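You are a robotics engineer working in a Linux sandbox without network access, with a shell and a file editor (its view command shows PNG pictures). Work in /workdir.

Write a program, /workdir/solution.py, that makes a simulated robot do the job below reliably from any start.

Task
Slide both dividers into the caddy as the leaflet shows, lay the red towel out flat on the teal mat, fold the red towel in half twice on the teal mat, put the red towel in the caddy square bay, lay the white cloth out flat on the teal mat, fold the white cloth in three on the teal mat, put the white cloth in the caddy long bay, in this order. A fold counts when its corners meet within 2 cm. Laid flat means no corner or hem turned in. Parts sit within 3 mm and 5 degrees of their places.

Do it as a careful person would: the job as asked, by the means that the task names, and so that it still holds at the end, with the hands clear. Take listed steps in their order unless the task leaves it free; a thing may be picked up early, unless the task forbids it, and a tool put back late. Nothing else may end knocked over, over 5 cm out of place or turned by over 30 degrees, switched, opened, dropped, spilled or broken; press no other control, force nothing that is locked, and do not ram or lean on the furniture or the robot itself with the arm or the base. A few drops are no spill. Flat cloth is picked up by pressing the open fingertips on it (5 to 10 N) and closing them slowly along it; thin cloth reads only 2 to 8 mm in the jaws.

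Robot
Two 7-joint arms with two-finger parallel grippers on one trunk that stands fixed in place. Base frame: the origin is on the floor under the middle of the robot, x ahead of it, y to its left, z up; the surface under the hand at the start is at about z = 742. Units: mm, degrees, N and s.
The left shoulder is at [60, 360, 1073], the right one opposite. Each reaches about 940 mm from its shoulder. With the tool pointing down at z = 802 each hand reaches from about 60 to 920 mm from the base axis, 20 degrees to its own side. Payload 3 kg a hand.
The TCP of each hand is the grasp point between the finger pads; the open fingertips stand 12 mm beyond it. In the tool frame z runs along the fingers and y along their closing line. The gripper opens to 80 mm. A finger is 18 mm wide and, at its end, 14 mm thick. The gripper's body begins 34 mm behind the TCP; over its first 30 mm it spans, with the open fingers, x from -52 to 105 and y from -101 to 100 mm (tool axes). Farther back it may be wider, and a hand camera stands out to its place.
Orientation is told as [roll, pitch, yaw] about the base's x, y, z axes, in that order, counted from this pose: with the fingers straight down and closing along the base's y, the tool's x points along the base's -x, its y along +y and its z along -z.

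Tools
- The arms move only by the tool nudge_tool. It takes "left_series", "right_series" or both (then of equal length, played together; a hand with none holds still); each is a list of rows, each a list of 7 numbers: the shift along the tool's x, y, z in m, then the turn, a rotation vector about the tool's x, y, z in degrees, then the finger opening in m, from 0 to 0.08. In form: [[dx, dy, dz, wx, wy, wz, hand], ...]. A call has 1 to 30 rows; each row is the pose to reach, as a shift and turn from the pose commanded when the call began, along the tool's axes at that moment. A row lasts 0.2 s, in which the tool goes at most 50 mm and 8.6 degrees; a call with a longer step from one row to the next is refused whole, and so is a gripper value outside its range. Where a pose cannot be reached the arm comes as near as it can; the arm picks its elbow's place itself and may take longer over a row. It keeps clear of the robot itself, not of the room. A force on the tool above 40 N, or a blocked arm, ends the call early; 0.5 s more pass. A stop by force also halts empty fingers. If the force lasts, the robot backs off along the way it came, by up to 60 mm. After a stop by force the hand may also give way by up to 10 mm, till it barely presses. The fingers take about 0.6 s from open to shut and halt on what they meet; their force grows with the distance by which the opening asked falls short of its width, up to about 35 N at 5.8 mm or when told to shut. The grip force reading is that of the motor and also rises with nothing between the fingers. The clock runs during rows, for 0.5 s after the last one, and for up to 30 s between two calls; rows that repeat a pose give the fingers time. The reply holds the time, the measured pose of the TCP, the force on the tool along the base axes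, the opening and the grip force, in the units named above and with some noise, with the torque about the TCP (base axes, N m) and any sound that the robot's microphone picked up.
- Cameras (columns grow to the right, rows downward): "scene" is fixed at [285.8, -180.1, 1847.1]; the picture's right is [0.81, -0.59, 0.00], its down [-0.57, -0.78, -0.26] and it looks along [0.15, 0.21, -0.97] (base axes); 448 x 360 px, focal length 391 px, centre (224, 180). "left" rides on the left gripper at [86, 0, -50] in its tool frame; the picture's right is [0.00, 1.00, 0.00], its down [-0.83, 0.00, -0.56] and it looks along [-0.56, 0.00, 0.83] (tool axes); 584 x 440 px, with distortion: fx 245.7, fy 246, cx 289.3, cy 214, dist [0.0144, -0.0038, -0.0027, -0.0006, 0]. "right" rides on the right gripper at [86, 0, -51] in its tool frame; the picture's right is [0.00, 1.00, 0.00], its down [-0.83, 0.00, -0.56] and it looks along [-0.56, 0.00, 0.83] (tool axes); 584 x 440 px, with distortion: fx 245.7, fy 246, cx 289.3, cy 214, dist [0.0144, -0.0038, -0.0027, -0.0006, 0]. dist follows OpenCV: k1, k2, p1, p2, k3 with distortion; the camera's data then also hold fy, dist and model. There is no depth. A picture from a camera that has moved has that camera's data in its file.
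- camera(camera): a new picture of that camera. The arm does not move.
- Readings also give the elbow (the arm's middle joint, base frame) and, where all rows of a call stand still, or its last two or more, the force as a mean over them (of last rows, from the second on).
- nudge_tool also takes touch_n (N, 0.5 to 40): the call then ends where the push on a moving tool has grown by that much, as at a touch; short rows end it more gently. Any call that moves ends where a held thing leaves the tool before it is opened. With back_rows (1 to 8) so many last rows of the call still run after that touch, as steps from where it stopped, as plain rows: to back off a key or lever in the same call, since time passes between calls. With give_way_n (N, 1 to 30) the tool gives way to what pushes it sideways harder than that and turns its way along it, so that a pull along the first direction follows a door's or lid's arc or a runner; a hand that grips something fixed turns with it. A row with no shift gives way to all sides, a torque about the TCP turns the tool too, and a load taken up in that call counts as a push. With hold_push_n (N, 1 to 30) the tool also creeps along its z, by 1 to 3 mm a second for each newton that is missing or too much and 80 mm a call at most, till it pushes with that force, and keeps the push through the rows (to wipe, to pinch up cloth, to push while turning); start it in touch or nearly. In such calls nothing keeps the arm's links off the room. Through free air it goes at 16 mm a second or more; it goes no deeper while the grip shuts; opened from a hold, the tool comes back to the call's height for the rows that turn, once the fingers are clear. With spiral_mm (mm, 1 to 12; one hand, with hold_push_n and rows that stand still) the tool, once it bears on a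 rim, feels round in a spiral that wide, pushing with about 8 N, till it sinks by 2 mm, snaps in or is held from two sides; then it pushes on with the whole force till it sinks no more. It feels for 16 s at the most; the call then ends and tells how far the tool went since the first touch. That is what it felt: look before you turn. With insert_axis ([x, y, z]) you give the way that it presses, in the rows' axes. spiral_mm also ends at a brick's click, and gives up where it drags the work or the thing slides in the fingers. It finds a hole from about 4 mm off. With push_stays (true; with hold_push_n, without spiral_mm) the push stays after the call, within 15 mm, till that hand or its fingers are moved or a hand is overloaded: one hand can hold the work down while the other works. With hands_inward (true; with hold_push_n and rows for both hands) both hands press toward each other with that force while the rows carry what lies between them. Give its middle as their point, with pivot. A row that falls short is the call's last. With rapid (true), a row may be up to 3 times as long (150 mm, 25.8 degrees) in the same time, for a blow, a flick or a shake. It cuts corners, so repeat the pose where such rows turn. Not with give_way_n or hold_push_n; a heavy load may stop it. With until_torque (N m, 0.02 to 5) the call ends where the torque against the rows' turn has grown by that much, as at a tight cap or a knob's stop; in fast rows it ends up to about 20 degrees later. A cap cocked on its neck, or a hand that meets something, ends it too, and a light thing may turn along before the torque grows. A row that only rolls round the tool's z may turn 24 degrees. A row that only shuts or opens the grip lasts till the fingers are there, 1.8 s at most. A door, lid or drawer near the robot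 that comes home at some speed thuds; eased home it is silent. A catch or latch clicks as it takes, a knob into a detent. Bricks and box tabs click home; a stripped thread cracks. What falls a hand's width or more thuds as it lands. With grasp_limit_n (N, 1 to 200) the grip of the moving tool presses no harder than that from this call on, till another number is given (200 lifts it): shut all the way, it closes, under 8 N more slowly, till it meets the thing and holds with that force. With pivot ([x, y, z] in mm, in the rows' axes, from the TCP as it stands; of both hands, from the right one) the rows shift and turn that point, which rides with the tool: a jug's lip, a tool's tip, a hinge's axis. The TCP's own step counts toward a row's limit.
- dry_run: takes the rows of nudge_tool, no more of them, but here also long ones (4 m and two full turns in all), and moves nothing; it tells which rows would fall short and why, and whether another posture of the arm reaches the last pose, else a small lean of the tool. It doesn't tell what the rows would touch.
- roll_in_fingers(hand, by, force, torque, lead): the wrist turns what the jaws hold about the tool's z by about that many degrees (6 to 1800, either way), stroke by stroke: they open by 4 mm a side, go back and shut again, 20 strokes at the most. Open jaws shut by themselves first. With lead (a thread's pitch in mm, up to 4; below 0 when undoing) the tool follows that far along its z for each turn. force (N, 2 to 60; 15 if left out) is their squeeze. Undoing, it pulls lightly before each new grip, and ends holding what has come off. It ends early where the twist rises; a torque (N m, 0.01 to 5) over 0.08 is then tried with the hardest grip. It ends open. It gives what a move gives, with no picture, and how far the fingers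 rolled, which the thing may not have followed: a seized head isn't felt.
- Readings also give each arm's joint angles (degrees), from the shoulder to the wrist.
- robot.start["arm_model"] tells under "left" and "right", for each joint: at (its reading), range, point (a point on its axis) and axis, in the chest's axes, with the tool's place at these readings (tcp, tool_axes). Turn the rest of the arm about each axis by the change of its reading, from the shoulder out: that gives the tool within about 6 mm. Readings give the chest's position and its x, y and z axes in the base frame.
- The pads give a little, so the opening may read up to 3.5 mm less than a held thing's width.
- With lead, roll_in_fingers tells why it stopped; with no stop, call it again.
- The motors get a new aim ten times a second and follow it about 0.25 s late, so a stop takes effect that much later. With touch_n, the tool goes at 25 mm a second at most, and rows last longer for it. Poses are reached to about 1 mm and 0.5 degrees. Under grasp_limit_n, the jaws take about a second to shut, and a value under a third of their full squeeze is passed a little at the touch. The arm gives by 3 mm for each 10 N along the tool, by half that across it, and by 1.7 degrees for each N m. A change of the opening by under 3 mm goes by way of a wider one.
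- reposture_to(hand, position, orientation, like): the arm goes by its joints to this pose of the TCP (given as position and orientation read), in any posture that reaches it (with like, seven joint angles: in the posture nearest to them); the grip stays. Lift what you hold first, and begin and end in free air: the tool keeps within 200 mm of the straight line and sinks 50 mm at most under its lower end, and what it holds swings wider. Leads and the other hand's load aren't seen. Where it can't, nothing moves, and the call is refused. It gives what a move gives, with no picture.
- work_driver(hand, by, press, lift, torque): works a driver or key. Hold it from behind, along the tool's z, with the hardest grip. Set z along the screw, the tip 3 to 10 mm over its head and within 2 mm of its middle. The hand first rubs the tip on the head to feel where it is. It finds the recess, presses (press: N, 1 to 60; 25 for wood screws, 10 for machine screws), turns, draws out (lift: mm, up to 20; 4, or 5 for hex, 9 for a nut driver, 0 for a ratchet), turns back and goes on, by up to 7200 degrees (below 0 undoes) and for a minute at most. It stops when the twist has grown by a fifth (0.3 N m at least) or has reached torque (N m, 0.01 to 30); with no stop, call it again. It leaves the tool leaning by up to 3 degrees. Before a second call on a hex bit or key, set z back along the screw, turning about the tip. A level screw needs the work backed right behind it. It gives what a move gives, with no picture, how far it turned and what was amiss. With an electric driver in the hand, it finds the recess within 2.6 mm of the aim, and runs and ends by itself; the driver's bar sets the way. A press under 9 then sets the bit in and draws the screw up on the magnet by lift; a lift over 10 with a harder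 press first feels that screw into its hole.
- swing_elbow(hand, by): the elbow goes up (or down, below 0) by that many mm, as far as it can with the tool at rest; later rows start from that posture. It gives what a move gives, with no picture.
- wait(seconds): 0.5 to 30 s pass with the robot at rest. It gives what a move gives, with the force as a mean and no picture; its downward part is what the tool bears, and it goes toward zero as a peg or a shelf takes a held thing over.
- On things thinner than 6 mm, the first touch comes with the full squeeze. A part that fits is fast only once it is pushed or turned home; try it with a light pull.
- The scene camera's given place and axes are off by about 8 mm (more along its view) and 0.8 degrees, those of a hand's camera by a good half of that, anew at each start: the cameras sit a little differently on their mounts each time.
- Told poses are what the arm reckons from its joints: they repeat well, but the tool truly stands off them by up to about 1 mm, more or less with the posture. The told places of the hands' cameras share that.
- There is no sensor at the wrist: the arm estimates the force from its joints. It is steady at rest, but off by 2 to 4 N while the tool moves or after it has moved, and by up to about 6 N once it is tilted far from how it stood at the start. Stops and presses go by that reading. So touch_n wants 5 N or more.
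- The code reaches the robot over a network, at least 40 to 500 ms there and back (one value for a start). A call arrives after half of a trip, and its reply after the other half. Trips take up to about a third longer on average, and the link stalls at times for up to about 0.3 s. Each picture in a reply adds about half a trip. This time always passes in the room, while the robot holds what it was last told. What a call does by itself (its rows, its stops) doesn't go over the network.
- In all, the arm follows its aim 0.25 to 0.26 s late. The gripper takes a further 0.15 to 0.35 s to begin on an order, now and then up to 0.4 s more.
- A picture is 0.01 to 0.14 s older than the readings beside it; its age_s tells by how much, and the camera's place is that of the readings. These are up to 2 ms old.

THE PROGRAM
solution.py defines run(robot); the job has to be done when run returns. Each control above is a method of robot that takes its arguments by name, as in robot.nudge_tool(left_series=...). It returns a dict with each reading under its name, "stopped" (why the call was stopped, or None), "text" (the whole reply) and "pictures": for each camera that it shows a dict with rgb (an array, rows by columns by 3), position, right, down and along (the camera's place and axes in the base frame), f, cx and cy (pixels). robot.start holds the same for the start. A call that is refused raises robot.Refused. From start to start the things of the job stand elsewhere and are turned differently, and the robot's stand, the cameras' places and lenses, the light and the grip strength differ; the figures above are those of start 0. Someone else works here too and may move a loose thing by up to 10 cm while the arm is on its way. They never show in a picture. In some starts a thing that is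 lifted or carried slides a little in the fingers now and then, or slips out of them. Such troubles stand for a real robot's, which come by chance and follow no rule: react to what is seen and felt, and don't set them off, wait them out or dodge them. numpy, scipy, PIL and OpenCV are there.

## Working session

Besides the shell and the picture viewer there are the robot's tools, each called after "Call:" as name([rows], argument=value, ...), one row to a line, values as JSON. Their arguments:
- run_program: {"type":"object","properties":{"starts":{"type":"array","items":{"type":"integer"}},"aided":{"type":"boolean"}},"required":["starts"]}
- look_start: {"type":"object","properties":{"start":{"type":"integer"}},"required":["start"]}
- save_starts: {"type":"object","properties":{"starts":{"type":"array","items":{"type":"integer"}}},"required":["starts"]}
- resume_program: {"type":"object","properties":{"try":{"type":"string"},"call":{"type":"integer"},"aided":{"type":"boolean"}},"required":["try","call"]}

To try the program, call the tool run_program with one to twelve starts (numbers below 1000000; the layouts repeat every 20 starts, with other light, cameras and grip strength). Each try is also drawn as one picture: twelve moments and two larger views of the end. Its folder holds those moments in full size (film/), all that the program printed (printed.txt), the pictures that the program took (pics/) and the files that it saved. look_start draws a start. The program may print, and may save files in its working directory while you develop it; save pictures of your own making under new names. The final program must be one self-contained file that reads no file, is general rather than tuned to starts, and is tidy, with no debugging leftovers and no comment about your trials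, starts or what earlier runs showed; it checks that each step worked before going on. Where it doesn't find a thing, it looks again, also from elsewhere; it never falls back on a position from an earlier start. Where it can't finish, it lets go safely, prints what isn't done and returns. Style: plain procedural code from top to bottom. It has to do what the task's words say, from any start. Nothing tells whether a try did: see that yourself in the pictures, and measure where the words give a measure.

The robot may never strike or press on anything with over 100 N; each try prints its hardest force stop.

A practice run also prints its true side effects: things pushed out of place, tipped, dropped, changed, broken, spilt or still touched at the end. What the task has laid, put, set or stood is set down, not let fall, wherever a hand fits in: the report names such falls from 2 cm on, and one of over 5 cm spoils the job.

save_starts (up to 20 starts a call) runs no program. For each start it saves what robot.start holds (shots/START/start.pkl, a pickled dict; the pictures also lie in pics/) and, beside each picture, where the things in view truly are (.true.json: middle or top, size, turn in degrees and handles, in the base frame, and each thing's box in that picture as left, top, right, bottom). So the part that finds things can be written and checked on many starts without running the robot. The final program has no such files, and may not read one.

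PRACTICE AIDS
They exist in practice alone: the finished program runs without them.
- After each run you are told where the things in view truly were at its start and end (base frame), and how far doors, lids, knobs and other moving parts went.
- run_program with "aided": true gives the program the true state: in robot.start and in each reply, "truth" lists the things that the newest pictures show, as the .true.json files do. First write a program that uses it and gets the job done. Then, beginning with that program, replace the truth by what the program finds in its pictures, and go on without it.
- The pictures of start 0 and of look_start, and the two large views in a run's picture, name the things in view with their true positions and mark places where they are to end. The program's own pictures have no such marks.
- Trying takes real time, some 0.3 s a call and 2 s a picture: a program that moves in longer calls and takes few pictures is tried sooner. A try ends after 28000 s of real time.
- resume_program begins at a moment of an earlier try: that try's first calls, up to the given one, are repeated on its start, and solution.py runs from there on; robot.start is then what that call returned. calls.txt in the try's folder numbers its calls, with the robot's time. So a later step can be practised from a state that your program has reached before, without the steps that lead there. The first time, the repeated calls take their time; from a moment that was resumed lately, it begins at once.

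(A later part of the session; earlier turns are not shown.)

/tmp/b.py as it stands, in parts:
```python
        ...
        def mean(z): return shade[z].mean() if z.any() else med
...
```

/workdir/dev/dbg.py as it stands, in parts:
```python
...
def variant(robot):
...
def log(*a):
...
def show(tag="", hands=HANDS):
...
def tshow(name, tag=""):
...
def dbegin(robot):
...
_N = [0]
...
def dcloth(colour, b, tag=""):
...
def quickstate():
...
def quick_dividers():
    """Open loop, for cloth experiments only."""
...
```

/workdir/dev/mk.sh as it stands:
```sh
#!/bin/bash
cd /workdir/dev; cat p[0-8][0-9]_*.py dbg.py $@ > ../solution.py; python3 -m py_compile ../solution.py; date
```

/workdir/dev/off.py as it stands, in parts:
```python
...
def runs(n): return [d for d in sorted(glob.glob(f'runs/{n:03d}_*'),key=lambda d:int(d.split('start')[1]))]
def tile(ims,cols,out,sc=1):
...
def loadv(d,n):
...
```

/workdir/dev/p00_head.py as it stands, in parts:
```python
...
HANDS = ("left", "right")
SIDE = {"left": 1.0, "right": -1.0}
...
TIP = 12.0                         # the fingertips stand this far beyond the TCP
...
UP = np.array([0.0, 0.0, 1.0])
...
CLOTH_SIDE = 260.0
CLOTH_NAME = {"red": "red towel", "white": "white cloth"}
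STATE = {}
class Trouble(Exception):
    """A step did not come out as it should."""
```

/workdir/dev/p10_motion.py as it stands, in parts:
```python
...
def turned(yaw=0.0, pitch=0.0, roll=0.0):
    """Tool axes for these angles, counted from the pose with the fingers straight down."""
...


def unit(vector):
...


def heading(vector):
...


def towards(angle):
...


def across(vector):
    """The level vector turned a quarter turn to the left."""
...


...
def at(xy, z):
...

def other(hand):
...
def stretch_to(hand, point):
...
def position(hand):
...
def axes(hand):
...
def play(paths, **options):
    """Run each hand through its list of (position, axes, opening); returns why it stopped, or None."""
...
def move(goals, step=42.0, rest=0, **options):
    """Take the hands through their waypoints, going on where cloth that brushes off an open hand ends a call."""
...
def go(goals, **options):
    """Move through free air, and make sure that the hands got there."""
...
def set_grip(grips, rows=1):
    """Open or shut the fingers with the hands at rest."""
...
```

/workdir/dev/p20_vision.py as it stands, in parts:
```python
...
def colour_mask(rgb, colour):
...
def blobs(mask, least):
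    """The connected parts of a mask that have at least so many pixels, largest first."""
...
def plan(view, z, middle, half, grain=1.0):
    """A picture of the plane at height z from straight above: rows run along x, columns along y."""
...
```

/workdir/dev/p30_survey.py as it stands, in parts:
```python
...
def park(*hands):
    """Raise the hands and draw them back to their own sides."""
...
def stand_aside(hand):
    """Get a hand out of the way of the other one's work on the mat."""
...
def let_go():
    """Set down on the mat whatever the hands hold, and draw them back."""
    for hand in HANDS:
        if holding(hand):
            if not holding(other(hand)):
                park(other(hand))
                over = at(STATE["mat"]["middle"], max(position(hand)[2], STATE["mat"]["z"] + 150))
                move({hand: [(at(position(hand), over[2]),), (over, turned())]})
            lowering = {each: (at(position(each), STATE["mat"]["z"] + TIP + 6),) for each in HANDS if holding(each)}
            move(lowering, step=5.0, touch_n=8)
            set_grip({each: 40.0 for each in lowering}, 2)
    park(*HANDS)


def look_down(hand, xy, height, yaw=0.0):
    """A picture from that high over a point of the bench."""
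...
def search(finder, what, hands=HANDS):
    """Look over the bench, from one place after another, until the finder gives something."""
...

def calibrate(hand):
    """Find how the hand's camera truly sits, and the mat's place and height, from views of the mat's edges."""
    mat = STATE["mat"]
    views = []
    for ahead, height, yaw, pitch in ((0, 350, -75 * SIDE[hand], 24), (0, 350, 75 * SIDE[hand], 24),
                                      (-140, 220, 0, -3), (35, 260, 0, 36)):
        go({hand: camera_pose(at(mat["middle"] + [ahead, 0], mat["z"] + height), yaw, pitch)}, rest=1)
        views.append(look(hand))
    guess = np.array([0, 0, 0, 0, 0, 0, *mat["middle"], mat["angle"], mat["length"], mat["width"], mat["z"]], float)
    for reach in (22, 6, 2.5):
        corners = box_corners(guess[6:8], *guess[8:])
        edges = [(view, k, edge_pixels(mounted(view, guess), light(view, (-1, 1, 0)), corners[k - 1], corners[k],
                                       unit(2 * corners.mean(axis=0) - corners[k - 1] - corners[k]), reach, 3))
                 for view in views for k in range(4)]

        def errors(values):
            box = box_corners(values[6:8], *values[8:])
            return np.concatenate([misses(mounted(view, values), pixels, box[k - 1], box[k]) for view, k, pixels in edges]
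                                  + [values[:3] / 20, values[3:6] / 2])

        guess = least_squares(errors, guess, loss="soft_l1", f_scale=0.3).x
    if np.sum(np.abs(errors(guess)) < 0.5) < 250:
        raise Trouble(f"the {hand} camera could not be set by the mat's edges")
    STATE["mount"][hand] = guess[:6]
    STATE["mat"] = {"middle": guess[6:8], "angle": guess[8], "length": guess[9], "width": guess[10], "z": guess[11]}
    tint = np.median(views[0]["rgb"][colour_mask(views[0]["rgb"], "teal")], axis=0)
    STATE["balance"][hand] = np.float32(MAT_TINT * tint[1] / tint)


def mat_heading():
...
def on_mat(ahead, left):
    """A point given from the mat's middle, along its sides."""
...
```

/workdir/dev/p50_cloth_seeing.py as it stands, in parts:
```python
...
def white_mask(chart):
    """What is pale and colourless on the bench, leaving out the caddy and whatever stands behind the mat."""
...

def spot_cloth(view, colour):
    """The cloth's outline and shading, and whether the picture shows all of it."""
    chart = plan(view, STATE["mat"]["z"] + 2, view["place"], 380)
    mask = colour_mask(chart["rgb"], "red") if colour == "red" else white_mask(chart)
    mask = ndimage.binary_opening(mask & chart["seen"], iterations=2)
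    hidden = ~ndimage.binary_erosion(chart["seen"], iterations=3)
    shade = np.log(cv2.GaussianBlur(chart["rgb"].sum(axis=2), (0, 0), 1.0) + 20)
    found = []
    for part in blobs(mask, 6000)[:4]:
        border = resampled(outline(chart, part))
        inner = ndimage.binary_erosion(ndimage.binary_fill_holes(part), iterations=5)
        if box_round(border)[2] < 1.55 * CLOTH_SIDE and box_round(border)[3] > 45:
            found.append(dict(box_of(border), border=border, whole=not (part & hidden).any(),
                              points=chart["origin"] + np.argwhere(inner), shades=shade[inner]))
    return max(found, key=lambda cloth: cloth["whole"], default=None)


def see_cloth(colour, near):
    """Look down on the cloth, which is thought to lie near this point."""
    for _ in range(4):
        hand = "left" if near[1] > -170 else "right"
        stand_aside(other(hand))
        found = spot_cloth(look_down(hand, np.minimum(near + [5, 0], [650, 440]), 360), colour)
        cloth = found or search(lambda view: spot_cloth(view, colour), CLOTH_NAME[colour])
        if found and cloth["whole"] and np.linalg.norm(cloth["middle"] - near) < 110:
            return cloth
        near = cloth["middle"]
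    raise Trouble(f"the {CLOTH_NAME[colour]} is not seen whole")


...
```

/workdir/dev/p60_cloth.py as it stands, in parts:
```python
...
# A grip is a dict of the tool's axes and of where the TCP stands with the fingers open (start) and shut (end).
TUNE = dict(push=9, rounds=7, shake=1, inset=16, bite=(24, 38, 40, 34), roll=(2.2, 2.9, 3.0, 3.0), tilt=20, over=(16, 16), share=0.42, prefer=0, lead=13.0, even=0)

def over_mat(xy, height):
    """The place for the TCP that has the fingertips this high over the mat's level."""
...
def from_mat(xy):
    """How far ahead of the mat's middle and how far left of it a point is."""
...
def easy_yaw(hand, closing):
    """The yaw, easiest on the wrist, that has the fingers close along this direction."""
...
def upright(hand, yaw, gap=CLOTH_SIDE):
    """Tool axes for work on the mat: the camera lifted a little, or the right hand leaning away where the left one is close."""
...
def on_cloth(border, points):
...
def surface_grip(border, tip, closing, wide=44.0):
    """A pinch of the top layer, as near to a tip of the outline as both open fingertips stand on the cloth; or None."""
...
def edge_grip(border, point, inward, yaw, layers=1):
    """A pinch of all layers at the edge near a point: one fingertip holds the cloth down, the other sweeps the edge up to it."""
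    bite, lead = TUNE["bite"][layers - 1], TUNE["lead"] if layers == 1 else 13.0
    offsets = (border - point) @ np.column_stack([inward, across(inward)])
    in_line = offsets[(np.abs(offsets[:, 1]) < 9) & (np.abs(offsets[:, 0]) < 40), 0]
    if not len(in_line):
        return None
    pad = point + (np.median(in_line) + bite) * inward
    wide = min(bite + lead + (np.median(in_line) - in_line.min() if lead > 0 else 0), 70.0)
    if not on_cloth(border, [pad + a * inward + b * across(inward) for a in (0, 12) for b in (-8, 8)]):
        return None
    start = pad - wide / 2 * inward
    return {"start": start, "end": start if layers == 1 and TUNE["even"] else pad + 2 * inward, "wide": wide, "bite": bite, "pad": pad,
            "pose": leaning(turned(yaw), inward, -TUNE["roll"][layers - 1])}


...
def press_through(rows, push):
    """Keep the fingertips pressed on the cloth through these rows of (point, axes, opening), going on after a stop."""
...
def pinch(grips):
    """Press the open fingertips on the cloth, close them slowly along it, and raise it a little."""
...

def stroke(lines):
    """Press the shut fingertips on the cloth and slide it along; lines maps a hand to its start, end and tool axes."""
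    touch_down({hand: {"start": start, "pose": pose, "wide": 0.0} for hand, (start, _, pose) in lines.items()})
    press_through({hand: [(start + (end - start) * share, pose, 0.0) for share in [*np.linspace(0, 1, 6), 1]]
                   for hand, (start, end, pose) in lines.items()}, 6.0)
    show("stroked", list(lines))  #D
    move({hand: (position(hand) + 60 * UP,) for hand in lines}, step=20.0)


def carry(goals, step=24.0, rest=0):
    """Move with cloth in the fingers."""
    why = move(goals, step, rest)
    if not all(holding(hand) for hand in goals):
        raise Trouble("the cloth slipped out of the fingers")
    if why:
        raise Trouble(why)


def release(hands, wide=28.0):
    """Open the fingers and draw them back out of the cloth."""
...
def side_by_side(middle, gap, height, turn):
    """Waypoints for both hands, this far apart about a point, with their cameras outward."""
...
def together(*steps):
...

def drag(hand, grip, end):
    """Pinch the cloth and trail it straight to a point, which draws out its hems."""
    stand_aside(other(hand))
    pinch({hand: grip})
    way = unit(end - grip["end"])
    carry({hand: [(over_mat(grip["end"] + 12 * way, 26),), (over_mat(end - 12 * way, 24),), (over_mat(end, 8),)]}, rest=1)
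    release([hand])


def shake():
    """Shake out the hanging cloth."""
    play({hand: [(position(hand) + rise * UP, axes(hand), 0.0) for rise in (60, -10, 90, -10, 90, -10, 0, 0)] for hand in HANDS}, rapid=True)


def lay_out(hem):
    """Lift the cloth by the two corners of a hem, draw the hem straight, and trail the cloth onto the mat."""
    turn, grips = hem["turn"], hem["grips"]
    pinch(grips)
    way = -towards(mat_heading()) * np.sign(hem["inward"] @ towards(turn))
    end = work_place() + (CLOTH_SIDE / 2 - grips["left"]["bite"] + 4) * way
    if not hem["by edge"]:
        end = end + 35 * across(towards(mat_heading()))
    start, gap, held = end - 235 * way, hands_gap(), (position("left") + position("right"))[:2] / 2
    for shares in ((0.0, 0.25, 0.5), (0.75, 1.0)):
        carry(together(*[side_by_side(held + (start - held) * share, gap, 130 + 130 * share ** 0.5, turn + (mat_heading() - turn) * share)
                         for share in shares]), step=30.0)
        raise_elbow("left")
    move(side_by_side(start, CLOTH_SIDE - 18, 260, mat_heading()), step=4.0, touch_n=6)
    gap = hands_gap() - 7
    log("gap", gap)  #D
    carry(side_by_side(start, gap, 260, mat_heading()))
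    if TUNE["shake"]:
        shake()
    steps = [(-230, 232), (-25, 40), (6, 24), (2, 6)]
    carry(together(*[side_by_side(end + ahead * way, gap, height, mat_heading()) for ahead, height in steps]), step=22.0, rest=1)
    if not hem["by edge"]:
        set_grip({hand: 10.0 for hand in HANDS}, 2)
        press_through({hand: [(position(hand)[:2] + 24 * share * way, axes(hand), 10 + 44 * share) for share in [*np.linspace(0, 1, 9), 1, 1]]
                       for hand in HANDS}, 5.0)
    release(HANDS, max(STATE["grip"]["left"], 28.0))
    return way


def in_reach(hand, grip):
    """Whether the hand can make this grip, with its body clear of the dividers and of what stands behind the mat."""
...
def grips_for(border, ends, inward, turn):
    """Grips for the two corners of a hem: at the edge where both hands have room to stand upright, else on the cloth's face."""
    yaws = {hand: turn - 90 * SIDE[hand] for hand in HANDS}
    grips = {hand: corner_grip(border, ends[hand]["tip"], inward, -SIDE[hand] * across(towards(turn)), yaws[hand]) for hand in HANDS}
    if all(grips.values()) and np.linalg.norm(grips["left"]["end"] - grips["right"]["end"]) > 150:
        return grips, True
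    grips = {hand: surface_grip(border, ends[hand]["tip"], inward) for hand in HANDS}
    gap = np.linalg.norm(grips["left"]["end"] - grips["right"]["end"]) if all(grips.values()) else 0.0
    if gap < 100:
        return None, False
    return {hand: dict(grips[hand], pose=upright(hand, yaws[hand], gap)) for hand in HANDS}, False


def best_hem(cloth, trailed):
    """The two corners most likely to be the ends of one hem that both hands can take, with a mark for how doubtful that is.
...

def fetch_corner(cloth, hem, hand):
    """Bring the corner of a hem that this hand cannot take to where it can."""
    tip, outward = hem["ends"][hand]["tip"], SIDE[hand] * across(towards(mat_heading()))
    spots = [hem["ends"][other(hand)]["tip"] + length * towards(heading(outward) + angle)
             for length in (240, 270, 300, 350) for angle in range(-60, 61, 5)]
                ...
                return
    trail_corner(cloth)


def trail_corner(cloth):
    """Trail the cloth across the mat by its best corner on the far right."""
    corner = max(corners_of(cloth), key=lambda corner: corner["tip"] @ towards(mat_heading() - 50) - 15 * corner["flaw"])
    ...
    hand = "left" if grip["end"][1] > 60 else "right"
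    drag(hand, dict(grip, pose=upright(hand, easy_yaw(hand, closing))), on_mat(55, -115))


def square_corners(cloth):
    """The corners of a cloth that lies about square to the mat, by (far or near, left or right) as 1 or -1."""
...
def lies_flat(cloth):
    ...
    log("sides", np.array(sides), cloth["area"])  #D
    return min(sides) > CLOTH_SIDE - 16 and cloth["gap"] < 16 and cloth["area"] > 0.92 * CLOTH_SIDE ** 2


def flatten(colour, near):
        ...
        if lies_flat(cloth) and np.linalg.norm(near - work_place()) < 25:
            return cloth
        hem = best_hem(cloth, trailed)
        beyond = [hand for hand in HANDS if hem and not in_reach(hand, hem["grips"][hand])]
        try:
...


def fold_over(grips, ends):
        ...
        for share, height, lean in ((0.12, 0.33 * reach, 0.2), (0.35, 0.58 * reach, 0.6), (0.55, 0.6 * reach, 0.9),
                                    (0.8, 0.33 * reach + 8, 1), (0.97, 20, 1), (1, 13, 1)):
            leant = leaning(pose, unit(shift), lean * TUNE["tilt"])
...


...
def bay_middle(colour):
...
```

```bash
cd /workdir/dev; cp p60_cloth.py old_p60_d.txt; python3 - <<'E'
s=open('p60_cloth.py').read()
def sub(a,b):
    global s
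    assert s.count(a)==1,(s.count(a),a)
    s=s.replace(a,b)
def cut(a,b):
    global s
    i=s.index(a); j=s.index(b,i); old=s[i:j]; s=s[:i]+'@@'+s[j:]; return old
sub('bite=(24, 38, 40, 34), roll=(2.2, 2.9, 3.0, 3.0), tilt=20, over=(16, 16), share=0.42, prefer=0, lead=13.0, even=0)',
    'bite=(34, 36, 40, 36), roll=(2.4, 2.9, 3.0, 3.0), tilt=20, over=(12, 14), share=0.42, prefer=0, lead=13.0, drop=18, smooth=1, foldh=13)')
sub('"end": start if layers == 1 and TUNE["even"] else pad + 2 * inward','"end": pad + 2 * inward')
cut('def stroke(','def carry('); s=s.replace('@@','')
cut('def drag(','def shake(')
s=s.replace('@@','''def drag(hand, grip, end, height):
    """Pinch the cloth and trail it straight to a point."""
    stand_aside(other(hand))
    pinch({hand: grip})
    way = unit(end - grip["end"])
    carry({hand: [(over_mat(grip["end"] + 12 * way, height),), (over_mat(end - 12 * way, height),), (over_mat(end, 10),)]}, rest=1)
    release([hand], 44.0)


def pinch_hem(hem):
    """Take both corners of a hem; where they lie close, the right hand goes first and leans away."""
    grips = hem["grips"]
    if not hem["by edge"] or np.linalg.norm(grips["left"]["end"] - grips["right"]["end"]) > 165:
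        pinch(grips)
        return
    stand_aside("left")
    pinch({"right": grips["right"]})
    aside = grips["right"]["end"] - 14 * across(towards(hem["turn"]))
    carry({"right": (over_mat(aside, 16), upright("right", hem["turn"] + 90, 0))}, step=8.0)
    pinch({"left": grips["left"]})


''')
sub('''    turn, grips = hem["turn"], hem["grips"]
    pinch(grips)
''','''    turn, grips = hem["turn"], hem["grips"]
    pinch_hem(hem)
''')
cut('    steps = [(-230, 232)','    return way')
s=s.replace('@@','''    low = TUNE["drop"] if hem["by edge"] else 6
    steps = [(-230, 232), (-25, 44), (6, max(low, 24)), (2, low)]
    carry(together(*[side_by_side(end + ahead * way, gap, height, mat_heading()) for ahead, height in steps]), step=22.0, rest=1)
    if hem["by edge"]:
        play({hand: [(position(hand) + at(ahead * way, 0), axes(hand), 56.0) for ahead in (0, 2, 8, 15, 22, 26)] for hand in HANDS})
    else:
        set_grip({hand: 10.0 for hand in HANDS}, 2)
        press_through({hand: [(position(hand)[:2] + 24 * share * way, axes(hand), 10 + 44 * share) for share in [*np.linspace(0, 1, 9), 1, 1]]
                       for hand in HANDS}, 5.0)
    release(HANDS, 56.0)
''')
sub('grips["right"]["end"]) > 150:\n        return grips, True','grips["right"]["end"]) > 118:\n        return grips, True')
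cut('def fetch_corner(','def trail_corner(')
s=s.replace('@@','''def haul(cloth, hem):
    """Slide the whole cloth, with this hem trailing, to where both hands reach its corners; returns its new middle."""
    shifts = [(length + abs(angle), length, towards(heading(hem["inward"]) + angle))
              for length in range(0, 260, 10) for angle in range(-180, 180, 10)]
    for _, length, way in sorted(shifts, key=lambda shift: shift[0]):
        shift = (length + 25) * way
        places = from_mat(cloth["border"] + shift)
        if (places[:, 0].min() > -165 and places[:, 1].min() > -150 and places[:, 1].max() < 358
                and all(in_reach(hand, dict(grip, start=grip["start"] + length * way)) for hand, grip in hem["grips"].items())):
            spot = (hem["ends"]["left"]["tip"] + hem["ends"]["right"]["tip"]) / 2 + 60 * hem["inward"]
            grip = surface_grip(cloth["border"], spot, hem["inward"])
            for hand in sorted(HANDS, key=lambda each: stretch_to(each, spot)):
                if grip and in_reach(hand, dict(grip, pose=turned(easy_yaw(hand, hem["inward"])))):
                    log("FETCH", grip["end"], shift, hand)  #D
                    drag(hand, dict(grip, pose=turned(easy_yaw(hand, hem["inward"]))), grip["end"] + shift, 12)
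                    return cloth["middle"] + shift
    return trail_corner(cloth)


''')
sub('''on_mat(55, -115))
''','''on_mat(55, -115), 25)
    return on_mat(0, 0)


def smooth_corners(cloth, far):
    """Brush outward over the two far (1) or near (-1) corners with the shut fingertips, just clear of flat cloth."""
    corners, strokes = square_corners(cloth), {}
    for hand in HANDS:
        tip = corners[far, SIDE[hand]]
        way, pose = unit(tip - cloth["middle"] + 60 * far * towards(mat_heading())), turned(mat_heading() - 90 * SIDE[hand])
        strokes[hand] = [(over_mat(tip + ahead * way, height), pose, 0.0) for ahead, height in ((-45, 110), (-55, 20), (-55, 3.5), (22, 3.0), (22, 40))]
    go({hand: (at(position(hand), max(position(hand)[2], over_mat((0, 0), 110)[2])),) for hand in HANDS})
    go({hand: points[0] for hand, points in strokes.items()})
    go({hand: points[1] for hand, points in strokes.items()}, rest=1)
    move({hand: points[2:] for hand, points in strokes.items()}, step=10.0)
''')
sub('''                trail_corner(cloth)
                near = on_mat(0, 0)
            elif beyond:
                trailed = 2 * hem["inward"]
                fetch_corner(cloth, hem, beyond[-1])''','''                near = trail_corner(cloth)
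            elif beyond:
                trailed = 2 * hem["inward"]
                near = haul(cloth, hem)''')
sub('''    return min(sides) > CLOTH_SIDE - 16 and cloth["gap"] < 16 and cloth["area"] > 0.92 * CLOTH_SIDE ** 2''',
'''    return min(sides) > CLOTH_SIDE - 32 and cloth["gap"] < 24 and cloth["area"] > 0.87 * CLOTH_SIDE ** 2''')
sub('''< 25:
            return cloth
''','''< 25:
            for far in (1, -1)[:2 * TUNE["smooth"]]:
                smooth_corners(cloth, far)
            cloth = see_cloth(colour, near)
            dcloth(colour, cloth, "SM"); lies_flat(cloth)  #D
            return cloth
''')
s=s.replace('(0.97, 20, 1), (1, 13, 1)):','(0.97, TUNE["foldh"] + 7, 1), (1, TUNE["foldh"], 1)):')
open('p60_cloth.py','w').write(s)
E
cat >> dbg.py <<'E'
def quick_red_away():
    grip = {"start": np.array([449.0, 309.0]), "end": np.array([449.0, 309.0]), "wide": 70.0, "pose": turned(-45)}
    pinch({"left": grip})
    move({"left": [(np.array([449.0, 309.0, 1000.0]),), (np.array([450.0, -225.0, 1000.0]), turned(-45)), (np.array([450.0, -225.0, 830.0]),)]})
    set_grip({"left": 60.0}); move({"left": (np.array([450.0, -225.0, 980.0]),)})
E
cat > e20.py <<'E'
def run(robot):
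    dbegin(robot); v=variant(robot)
    col=('red','white')[v%2]; k=v//2
    TUNE.update(prefer=1.0*(col=='red'), rounds=5)
    TUNE.update([dict(drop=16), dict(drop=24,foldh=18), dict(drop=20,bite=(30,32,36,44),foldh=18)][k%3])
    log(col,TUNE)
    try:
        quickstate()
        try: quick_dividers()
        except Trouble as t: log('DIV',t); set_grip({'left':40.0})
        calibrate('left')
        if col=='white': quick_red_away()
        (do_red if col=='red' else do_white)()
        look_down('right',bay_middle(col),300); log('CLOTH',_N[0],'END',bay_middle(col)); tshow(CLOTH_NAME[col])
    except Trouble as t:
        print('FAILED',t)
E
./mk.sh e20.py; cat > /tmp/t2.py <<'E'
exec(open('/workdir/dev/off.py').read())
def drag(hand,grip,end,h): print('drag',hand,grip['end'],end)
for d in ['runs/022_start26','runs/022_start24','runs/022_start20']:
    L=[l.split() for l in open(d+'/log.txt')]
    n=[int(l[2]) for l in L if l[1:2]==['CLOTH']][0]
    v=loadv(d,n); col=L[0][1]
    c=spot_cloth(v,col); hem=best_hem(c,np.array([1.0*(col=='red'),0]))
    print(d,[hem['ends'][h]['tip'] for h in HANDS],hem['by edge'],[hem['grips'][h]['end'] for h in HANDS],[in_reach(h,hem['grips'][h]) for h in HANDS])
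    if col=='white': haul(c,hem)
E
python3 /tmp/t2.py
```

```text
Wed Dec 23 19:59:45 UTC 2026
runs/022_start26 [array([680.02, 390.98]), array([705.2 , 211.48])] True [array([651.32, 364.74]), array([674.62, 235.46])] [np.True_, np.False_]
FETCH [633.2, 292.9] [-54.4, -134.4] left
drag left [633.19 292.89] [578.84 158.47]
runs/022_start24 [array([680.2 , 390.12]), array([705.8 , 212.03])] True [array([617.43, 364.93]), array([674.44, 235.81])] [np.True_, np.False_]
FETCH [633.6, 292.5] [-110.2, -59.0] left
drag left [633.61 292.54] [523.43 233.51]
runs/022_start20 [array([379.94, 377.96]), array([385.49, 244.56])] False [array([415.94, 365.96]), array([421.49, 256.56])] [np.True_, np.True_]
```

```bash
cd /workdir/dev; cat >> /tmp/t2.py <<'E'
    if col=='white':
        print(hem['inward'],hem['turn'],[hem['grips'][h]['start'] for h in HANDS], from_mat(c['border']).max(0),from_mat(c['border']).min(0),STATE['mat'])
        for l in (100,120,140,160): print(l,[in_reach(h,dict(g,start=g['start']+l*hem['inward'])) for h,g in hem['grips'].items()], stretch_to('right',hem['grips']['right']['start']+l*hem['inward']))
E
python3 /tmp/t2.py
```

```text
runs/022_start26 [array([680.02, 390.98]), array([705.2 , 211.48])] True [array([651.32, 364.74]), array([674.62, 235.46])] [np.True_, np.False_]
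FETCH [633.2, 292.9] [-54.4, -134.4] left
drag left [633.19 292.89] [578.84 158.47]
[-0.99 -0.14] 7.983929578580117 [array([677.5 , 368.41]), array([700.32, 239.07])] [195.82 349.23] [-100.4   160.53] {'middle': array([524.83,  40.04]), 'angle': np.float64(0.08033262518476932), 'length': np.float64(340.1715611982171), 'width': np.float64(320.03452585645425), 'z': np.float64(741.0072716331255)}
100 [np.True_, np.False_] 797.1362929709267
120 [np.True_, np.True_] 781.750280033794
140 [np.True_, np.True_] 766.5772831844155
160 [np.True_, np.True_] 751.630202863006
runs/022_start24 [array([680.2 , 390.12]), array([705.8 , 212.03])] True [array([617.43, 364.93]), array([674.44, 235.81])] [np.True_, np.False_]
FETCH [633.6, 292.5] [-110.2, -59.0] left
drag left [633.61 292.54] [523.43 233.51]
[-0.99 -0.14] 8.179319573419548 [array([654.05, 370.2 ]), array([700.25, 239.52])] [197.03 348.17] [ 20.81 172.64] {'middle': array([525.19,  39.96]), 'angle': np.float64(0.25151930824836244), 'length': np.float64(340.59702178460316), 'width': np.float64(320.4819008090273), 'z': np.float64(742.0158328430166)}
100 [np.True_, np.False_] 797.2064094976931
120 [np.True_, np.True_] 781.7780147478272
140 [np.True_, np.True_] 766.5609364831372
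160 [np.True_, np.True_] 751.5680104559764
runs/022_start20 [array([379.94, 377.96]), array([385.49, 244.56])] False [array([415.94, 365.96]), array([421.49, 256.56])] [np.True_, np.True_]
```

```bash
cd /workdir; cat > /tmp/w4.py <<'E'
exec(open('/workdir/dev/off.py').read())
ims=[]
for d in runs(21)+runs(22):
    L=[l.split() for l in open(d+'/log.txt')]
    n=[int(l[2]) for l in L if l[1:2]==['CLOTH']]
    if not n: continue
    v=loadv(d,n[0])
    c=plan(v,744,v['place'],380); m=white_mask(c)&c['seen']
    im=np.clip(c['rgb'],0,255).astype(np.uint8).copy()
    e=m^ndimage.binary_erosion(m,iterations=2); im[e]=(0,0,255)
    o=(np.array([400,130])-c['origin']).astype(int); o=np.maximum(o,0)
    im=np.ascontiguousarray(im[o[0]:o[0]+340,o[1]:o[1]+300][::-1,::-1]); cv2.putText(im,d[5:]+' %.1f'%STATE['mat']['z'],(2,20),0,0.7,(0,0,0),2); ims.append(im)
tile(ims,8,'v/a.png',0.5)
E
python3 /tmp/w4.py
```

```text
(no output)
```

View /workdir/v/a.png

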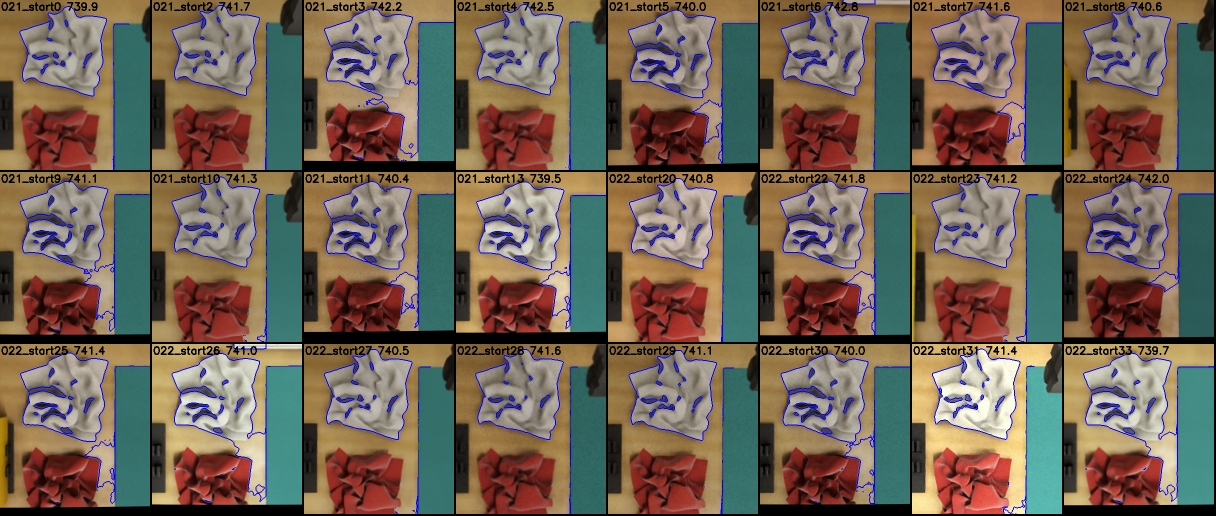

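```bash
cd /workdir/dev; cat > ed.py <<'E'
class Ed:
    def __init__(s,f): s.f='/workdir/dev/'+f; s.s=open(s.f).read()
    def sub(s,a,b):
        assert s.s.count(a)==1,(s.s.count(a),a); s.s=s.s.replace(a,b)
    def span(s,a,b,new):
        assert s.s.count(a)==1,(s.s.count(a),a); i=s.s.index(a); j=s.s.index(b,i) if b else len(s.s); s.s=s.s[:i]+new+s.s[j:]
    def save(s): open(s.f,'w').write(s.s)
E
python3 - <<'E'
from ed import Ed
e=Ed('p50_cloth_seeing.py')
e.span('def spot_cloth(','    found = []','''def spot_cloth(views, colour):
    """The cloth's outline and shading, and whether all of it shows; glare, which moves from view to view, drops out."""
    middle = np.mean([view["place"] for view in views], axis=0)
    charts = [plan(view, STATE["mat"]["z"] + 2, middle, 380) for view in views]
    chart, seen = charts[0], np.all([chart["seen"] for chart in charts], axis=0)
    masks = [colour_mask(chart["rgb"], "red") if colour == "red" else white_mask(chart) for chart in charts]
    mask = ndimage.binary_opening(np.all(masks, axis=0) & seen, iterations=2)
    hidden = ~ndimage.binary_erosion(seen, iterations=3)
    shade = np.log(cv2.GaussianBlur(chart["rgb"].sum(axis=2), (0, 0), 1.0) + 20)
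''')
e.span('        found = spot_cloth(look_down','        if found and','''        asides = (80, -80) if colour == "white" and np.abs(from_mat(near)).max() > 70 else (0,)
        found = spot_cloth([look_down(hand, np.minimum(near + [5, aside], [650, 440]), 360) for aside in asides], colour)
        cloth = found or search(lambda view: spot_cloth([view], colour), CLOTH_NAME[colour])
''')
e.save()
e=Ed('p30_survey.py')
e.sub('''def calibrate(hand):
    """Find how the hand's camera truly sits, and the mat's place and height, from views of the mat's edges."""''','''def feel_mat(hand):
    """Find the mat's height by resting the shut fingertips on it."""
    mat = STATE["mat"]
    go({hand: [(at(mat["middle"], mat["z"] + 160), turned(), 0.0), (at(mat["middle"], mat["z"] + TIP + 18),)]}, rest=1)
    if not move({hand: (at(mat["middle"], mat["z"] - 10),)}, step=3.0, touch_n=6):
        raise Trouble("the mat was not felt")
    play({hand: [(position(hand), axes(hand), 0.0)] * 6}, hold_push_n=6)
    show("felt", [hand])  #D
    mat["z"] = position(hand)[2] - TIP - 0.5
    go({hand: (position(hand) + 100 * UP, None, 80.0)})


def calibrate(hand):
    """Find how the hand's camera truly sits, and the mat's place, from views of the mat's edges."""''')
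e.sub('+ [values[:3] / 20, values[3:6] / 2])','+ [values[:3] / 20, values[3:6] / 2, [2 * (values[11] - mat["z"])]])')
e.sub('"width": guess[10], "z": guess[11]}','"width": guess[10], "z": mat["z"]}\n    log("calibrated", hand, guess)  #D')
e.sub('''        park(other(hand))
        calibrate(hand)
''','''        park(other(hand))
        if hand == "right":
            feel_mat(hand)
        calibrate(hand)
''')
e.save()
e=Ed('p60_cloth.py')
e.span('    in_line = offsets[','    if not on_cloth(border, [pad','''    lanes = [offsets[(np.abs(offsets[:, 1] - lane) < 1.5) & (np.abs(offsets[:, 0]) < 40), 0] for lane in (-8, 0, 8)]
    if not all(len(lane) for lane in lanes):
        return None
    edge = [lane.min() for lane in lanes]
    pad = point + (np.median(edge) + bite) * inward
    wide = min(bite + lead + np.median(edge) - min(edge), 70.0)
''')
e.sub('(length + abs(angle), length,','(length + 2 * abs(angle), length,')
e.save()
E
sed -i "s/        calibrate('left')/        feel_mat('left'); calibrate('left')/" e20.py; sed -i 's/spot_cloth(v,col)/spot_cloth([v],col)/' /tmp/t2.py; python3 /tmp/t2.py | grep -E "runs|drag"; ./mk.sh e20.py
```

```text
runs/022_start26 [array([680.02, 390.98]), array([705.2 , 211.48])] True [array([651.61, 364.78]), array([674.76, 235.48])] [np.True_, np.False_]
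drag left [633.19 292.89] [578.84 158.47]
runs/022_start24 [array([680.2 , 390.12]), array([705.8 , 212.03])] False [array([647.2 , 372.12]), array([672.8 , 242.03])] [np.True_, np.False_]
drag left [633.61 292.54] [509.88 274.76]
runs/022_start20 [array([379.94, 377.96]), array([385.49, 244.56])] False [array([415.94, 365.96]), array([421.49, 256.56])] [np.True_, np.True_]
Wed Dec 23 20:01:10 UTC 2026
```

```bash
cd /workdir; cat > /tmp/t3.py <<'E'
exec(open('/workdir/dev/off.py').read())
d='runs/022_start24'
v=loadv(d,5); c=spot_cloth([v],'white'); hem=best_hem(c,np.zeros(2)); b=c['border']
tip=hem['ends']['left']['tip']; o=(b-tip)@np.column_stack([hem['inward'],across(hem['inward'])])
print(o[np.linalg.norm(o,axis=1)<60][::6].round().T)
for i in range(16,38,3):
    g=edge_grip(b,tip-i*across(towards(hem['turn'])),hem['inward'],0); print(i,g and g['end'])
E
python3 /tmp/t3.py
```

```text
[[-13.  -9.  -8.  -7.  -6.  -5.  -4.  -3.  -2.  -1.   1.   7.  12.  18.  24.  30.  35.  35.  35.  33.  32.  32.  34.  42.  42.  42.  43.  44.  46.  51.  57.]
 [ 59.  54.  48.  42.  37.  31.  25.  19.  13.   7.   2.   2.   3.   5.   6.   8.  10.  16.  21.  27.  33.  39.  45.  41.  35.  29.  23.  17.  12.  10.  10.]]
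16 None
19 None
22 None
25 None
28 None
31 None
34 None
37 None
```

```bash
cd /workdir/dev; python3 - <<'E'
from ed import Ed
e=Ed('p50_cloth_seeing.py')
e.sub('''    for part in blobs(mask, 6000)[:4]:
''','''    for part in blobs(mask, 6000)[:4]:
        part = cv2.morphologyEx(part.astype(np.uint8), cv2.MORPH_CLOSE, cv2.getStructuringElement(cv2.MORPH_ELLIPSE, (17, 17))) > 0
''')
e.save()
E
python3 /tmp/t2.py | grep -E "runs|drag"; ./mk.sh e20.py
```

```text
runs/022_start26 [array([680.03, 391.03]), array([705.22, 211.47])] True [array([651.67, 364.83]), array([674.78, 235.47])] [np.True_, np.False_]
drag left [633.2  292.91] [578.86 158.48]
runs/022_start24 [array([680.21, 390.14]), array([705.93, 211.99])] True [array([651.61, 363.79]), array([674.62, 235.76])] [np.True_, np.False_]
drag left [633.68 292.49] [490.17 271.77]
runs/022_start20 [array([380.56, 377.65]), array([385.36, 246.65])] False [array([416.56, 365.65]), array([421.36, 258.65])] [np.True_, np.True_]
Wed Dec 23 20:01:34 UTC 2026
```

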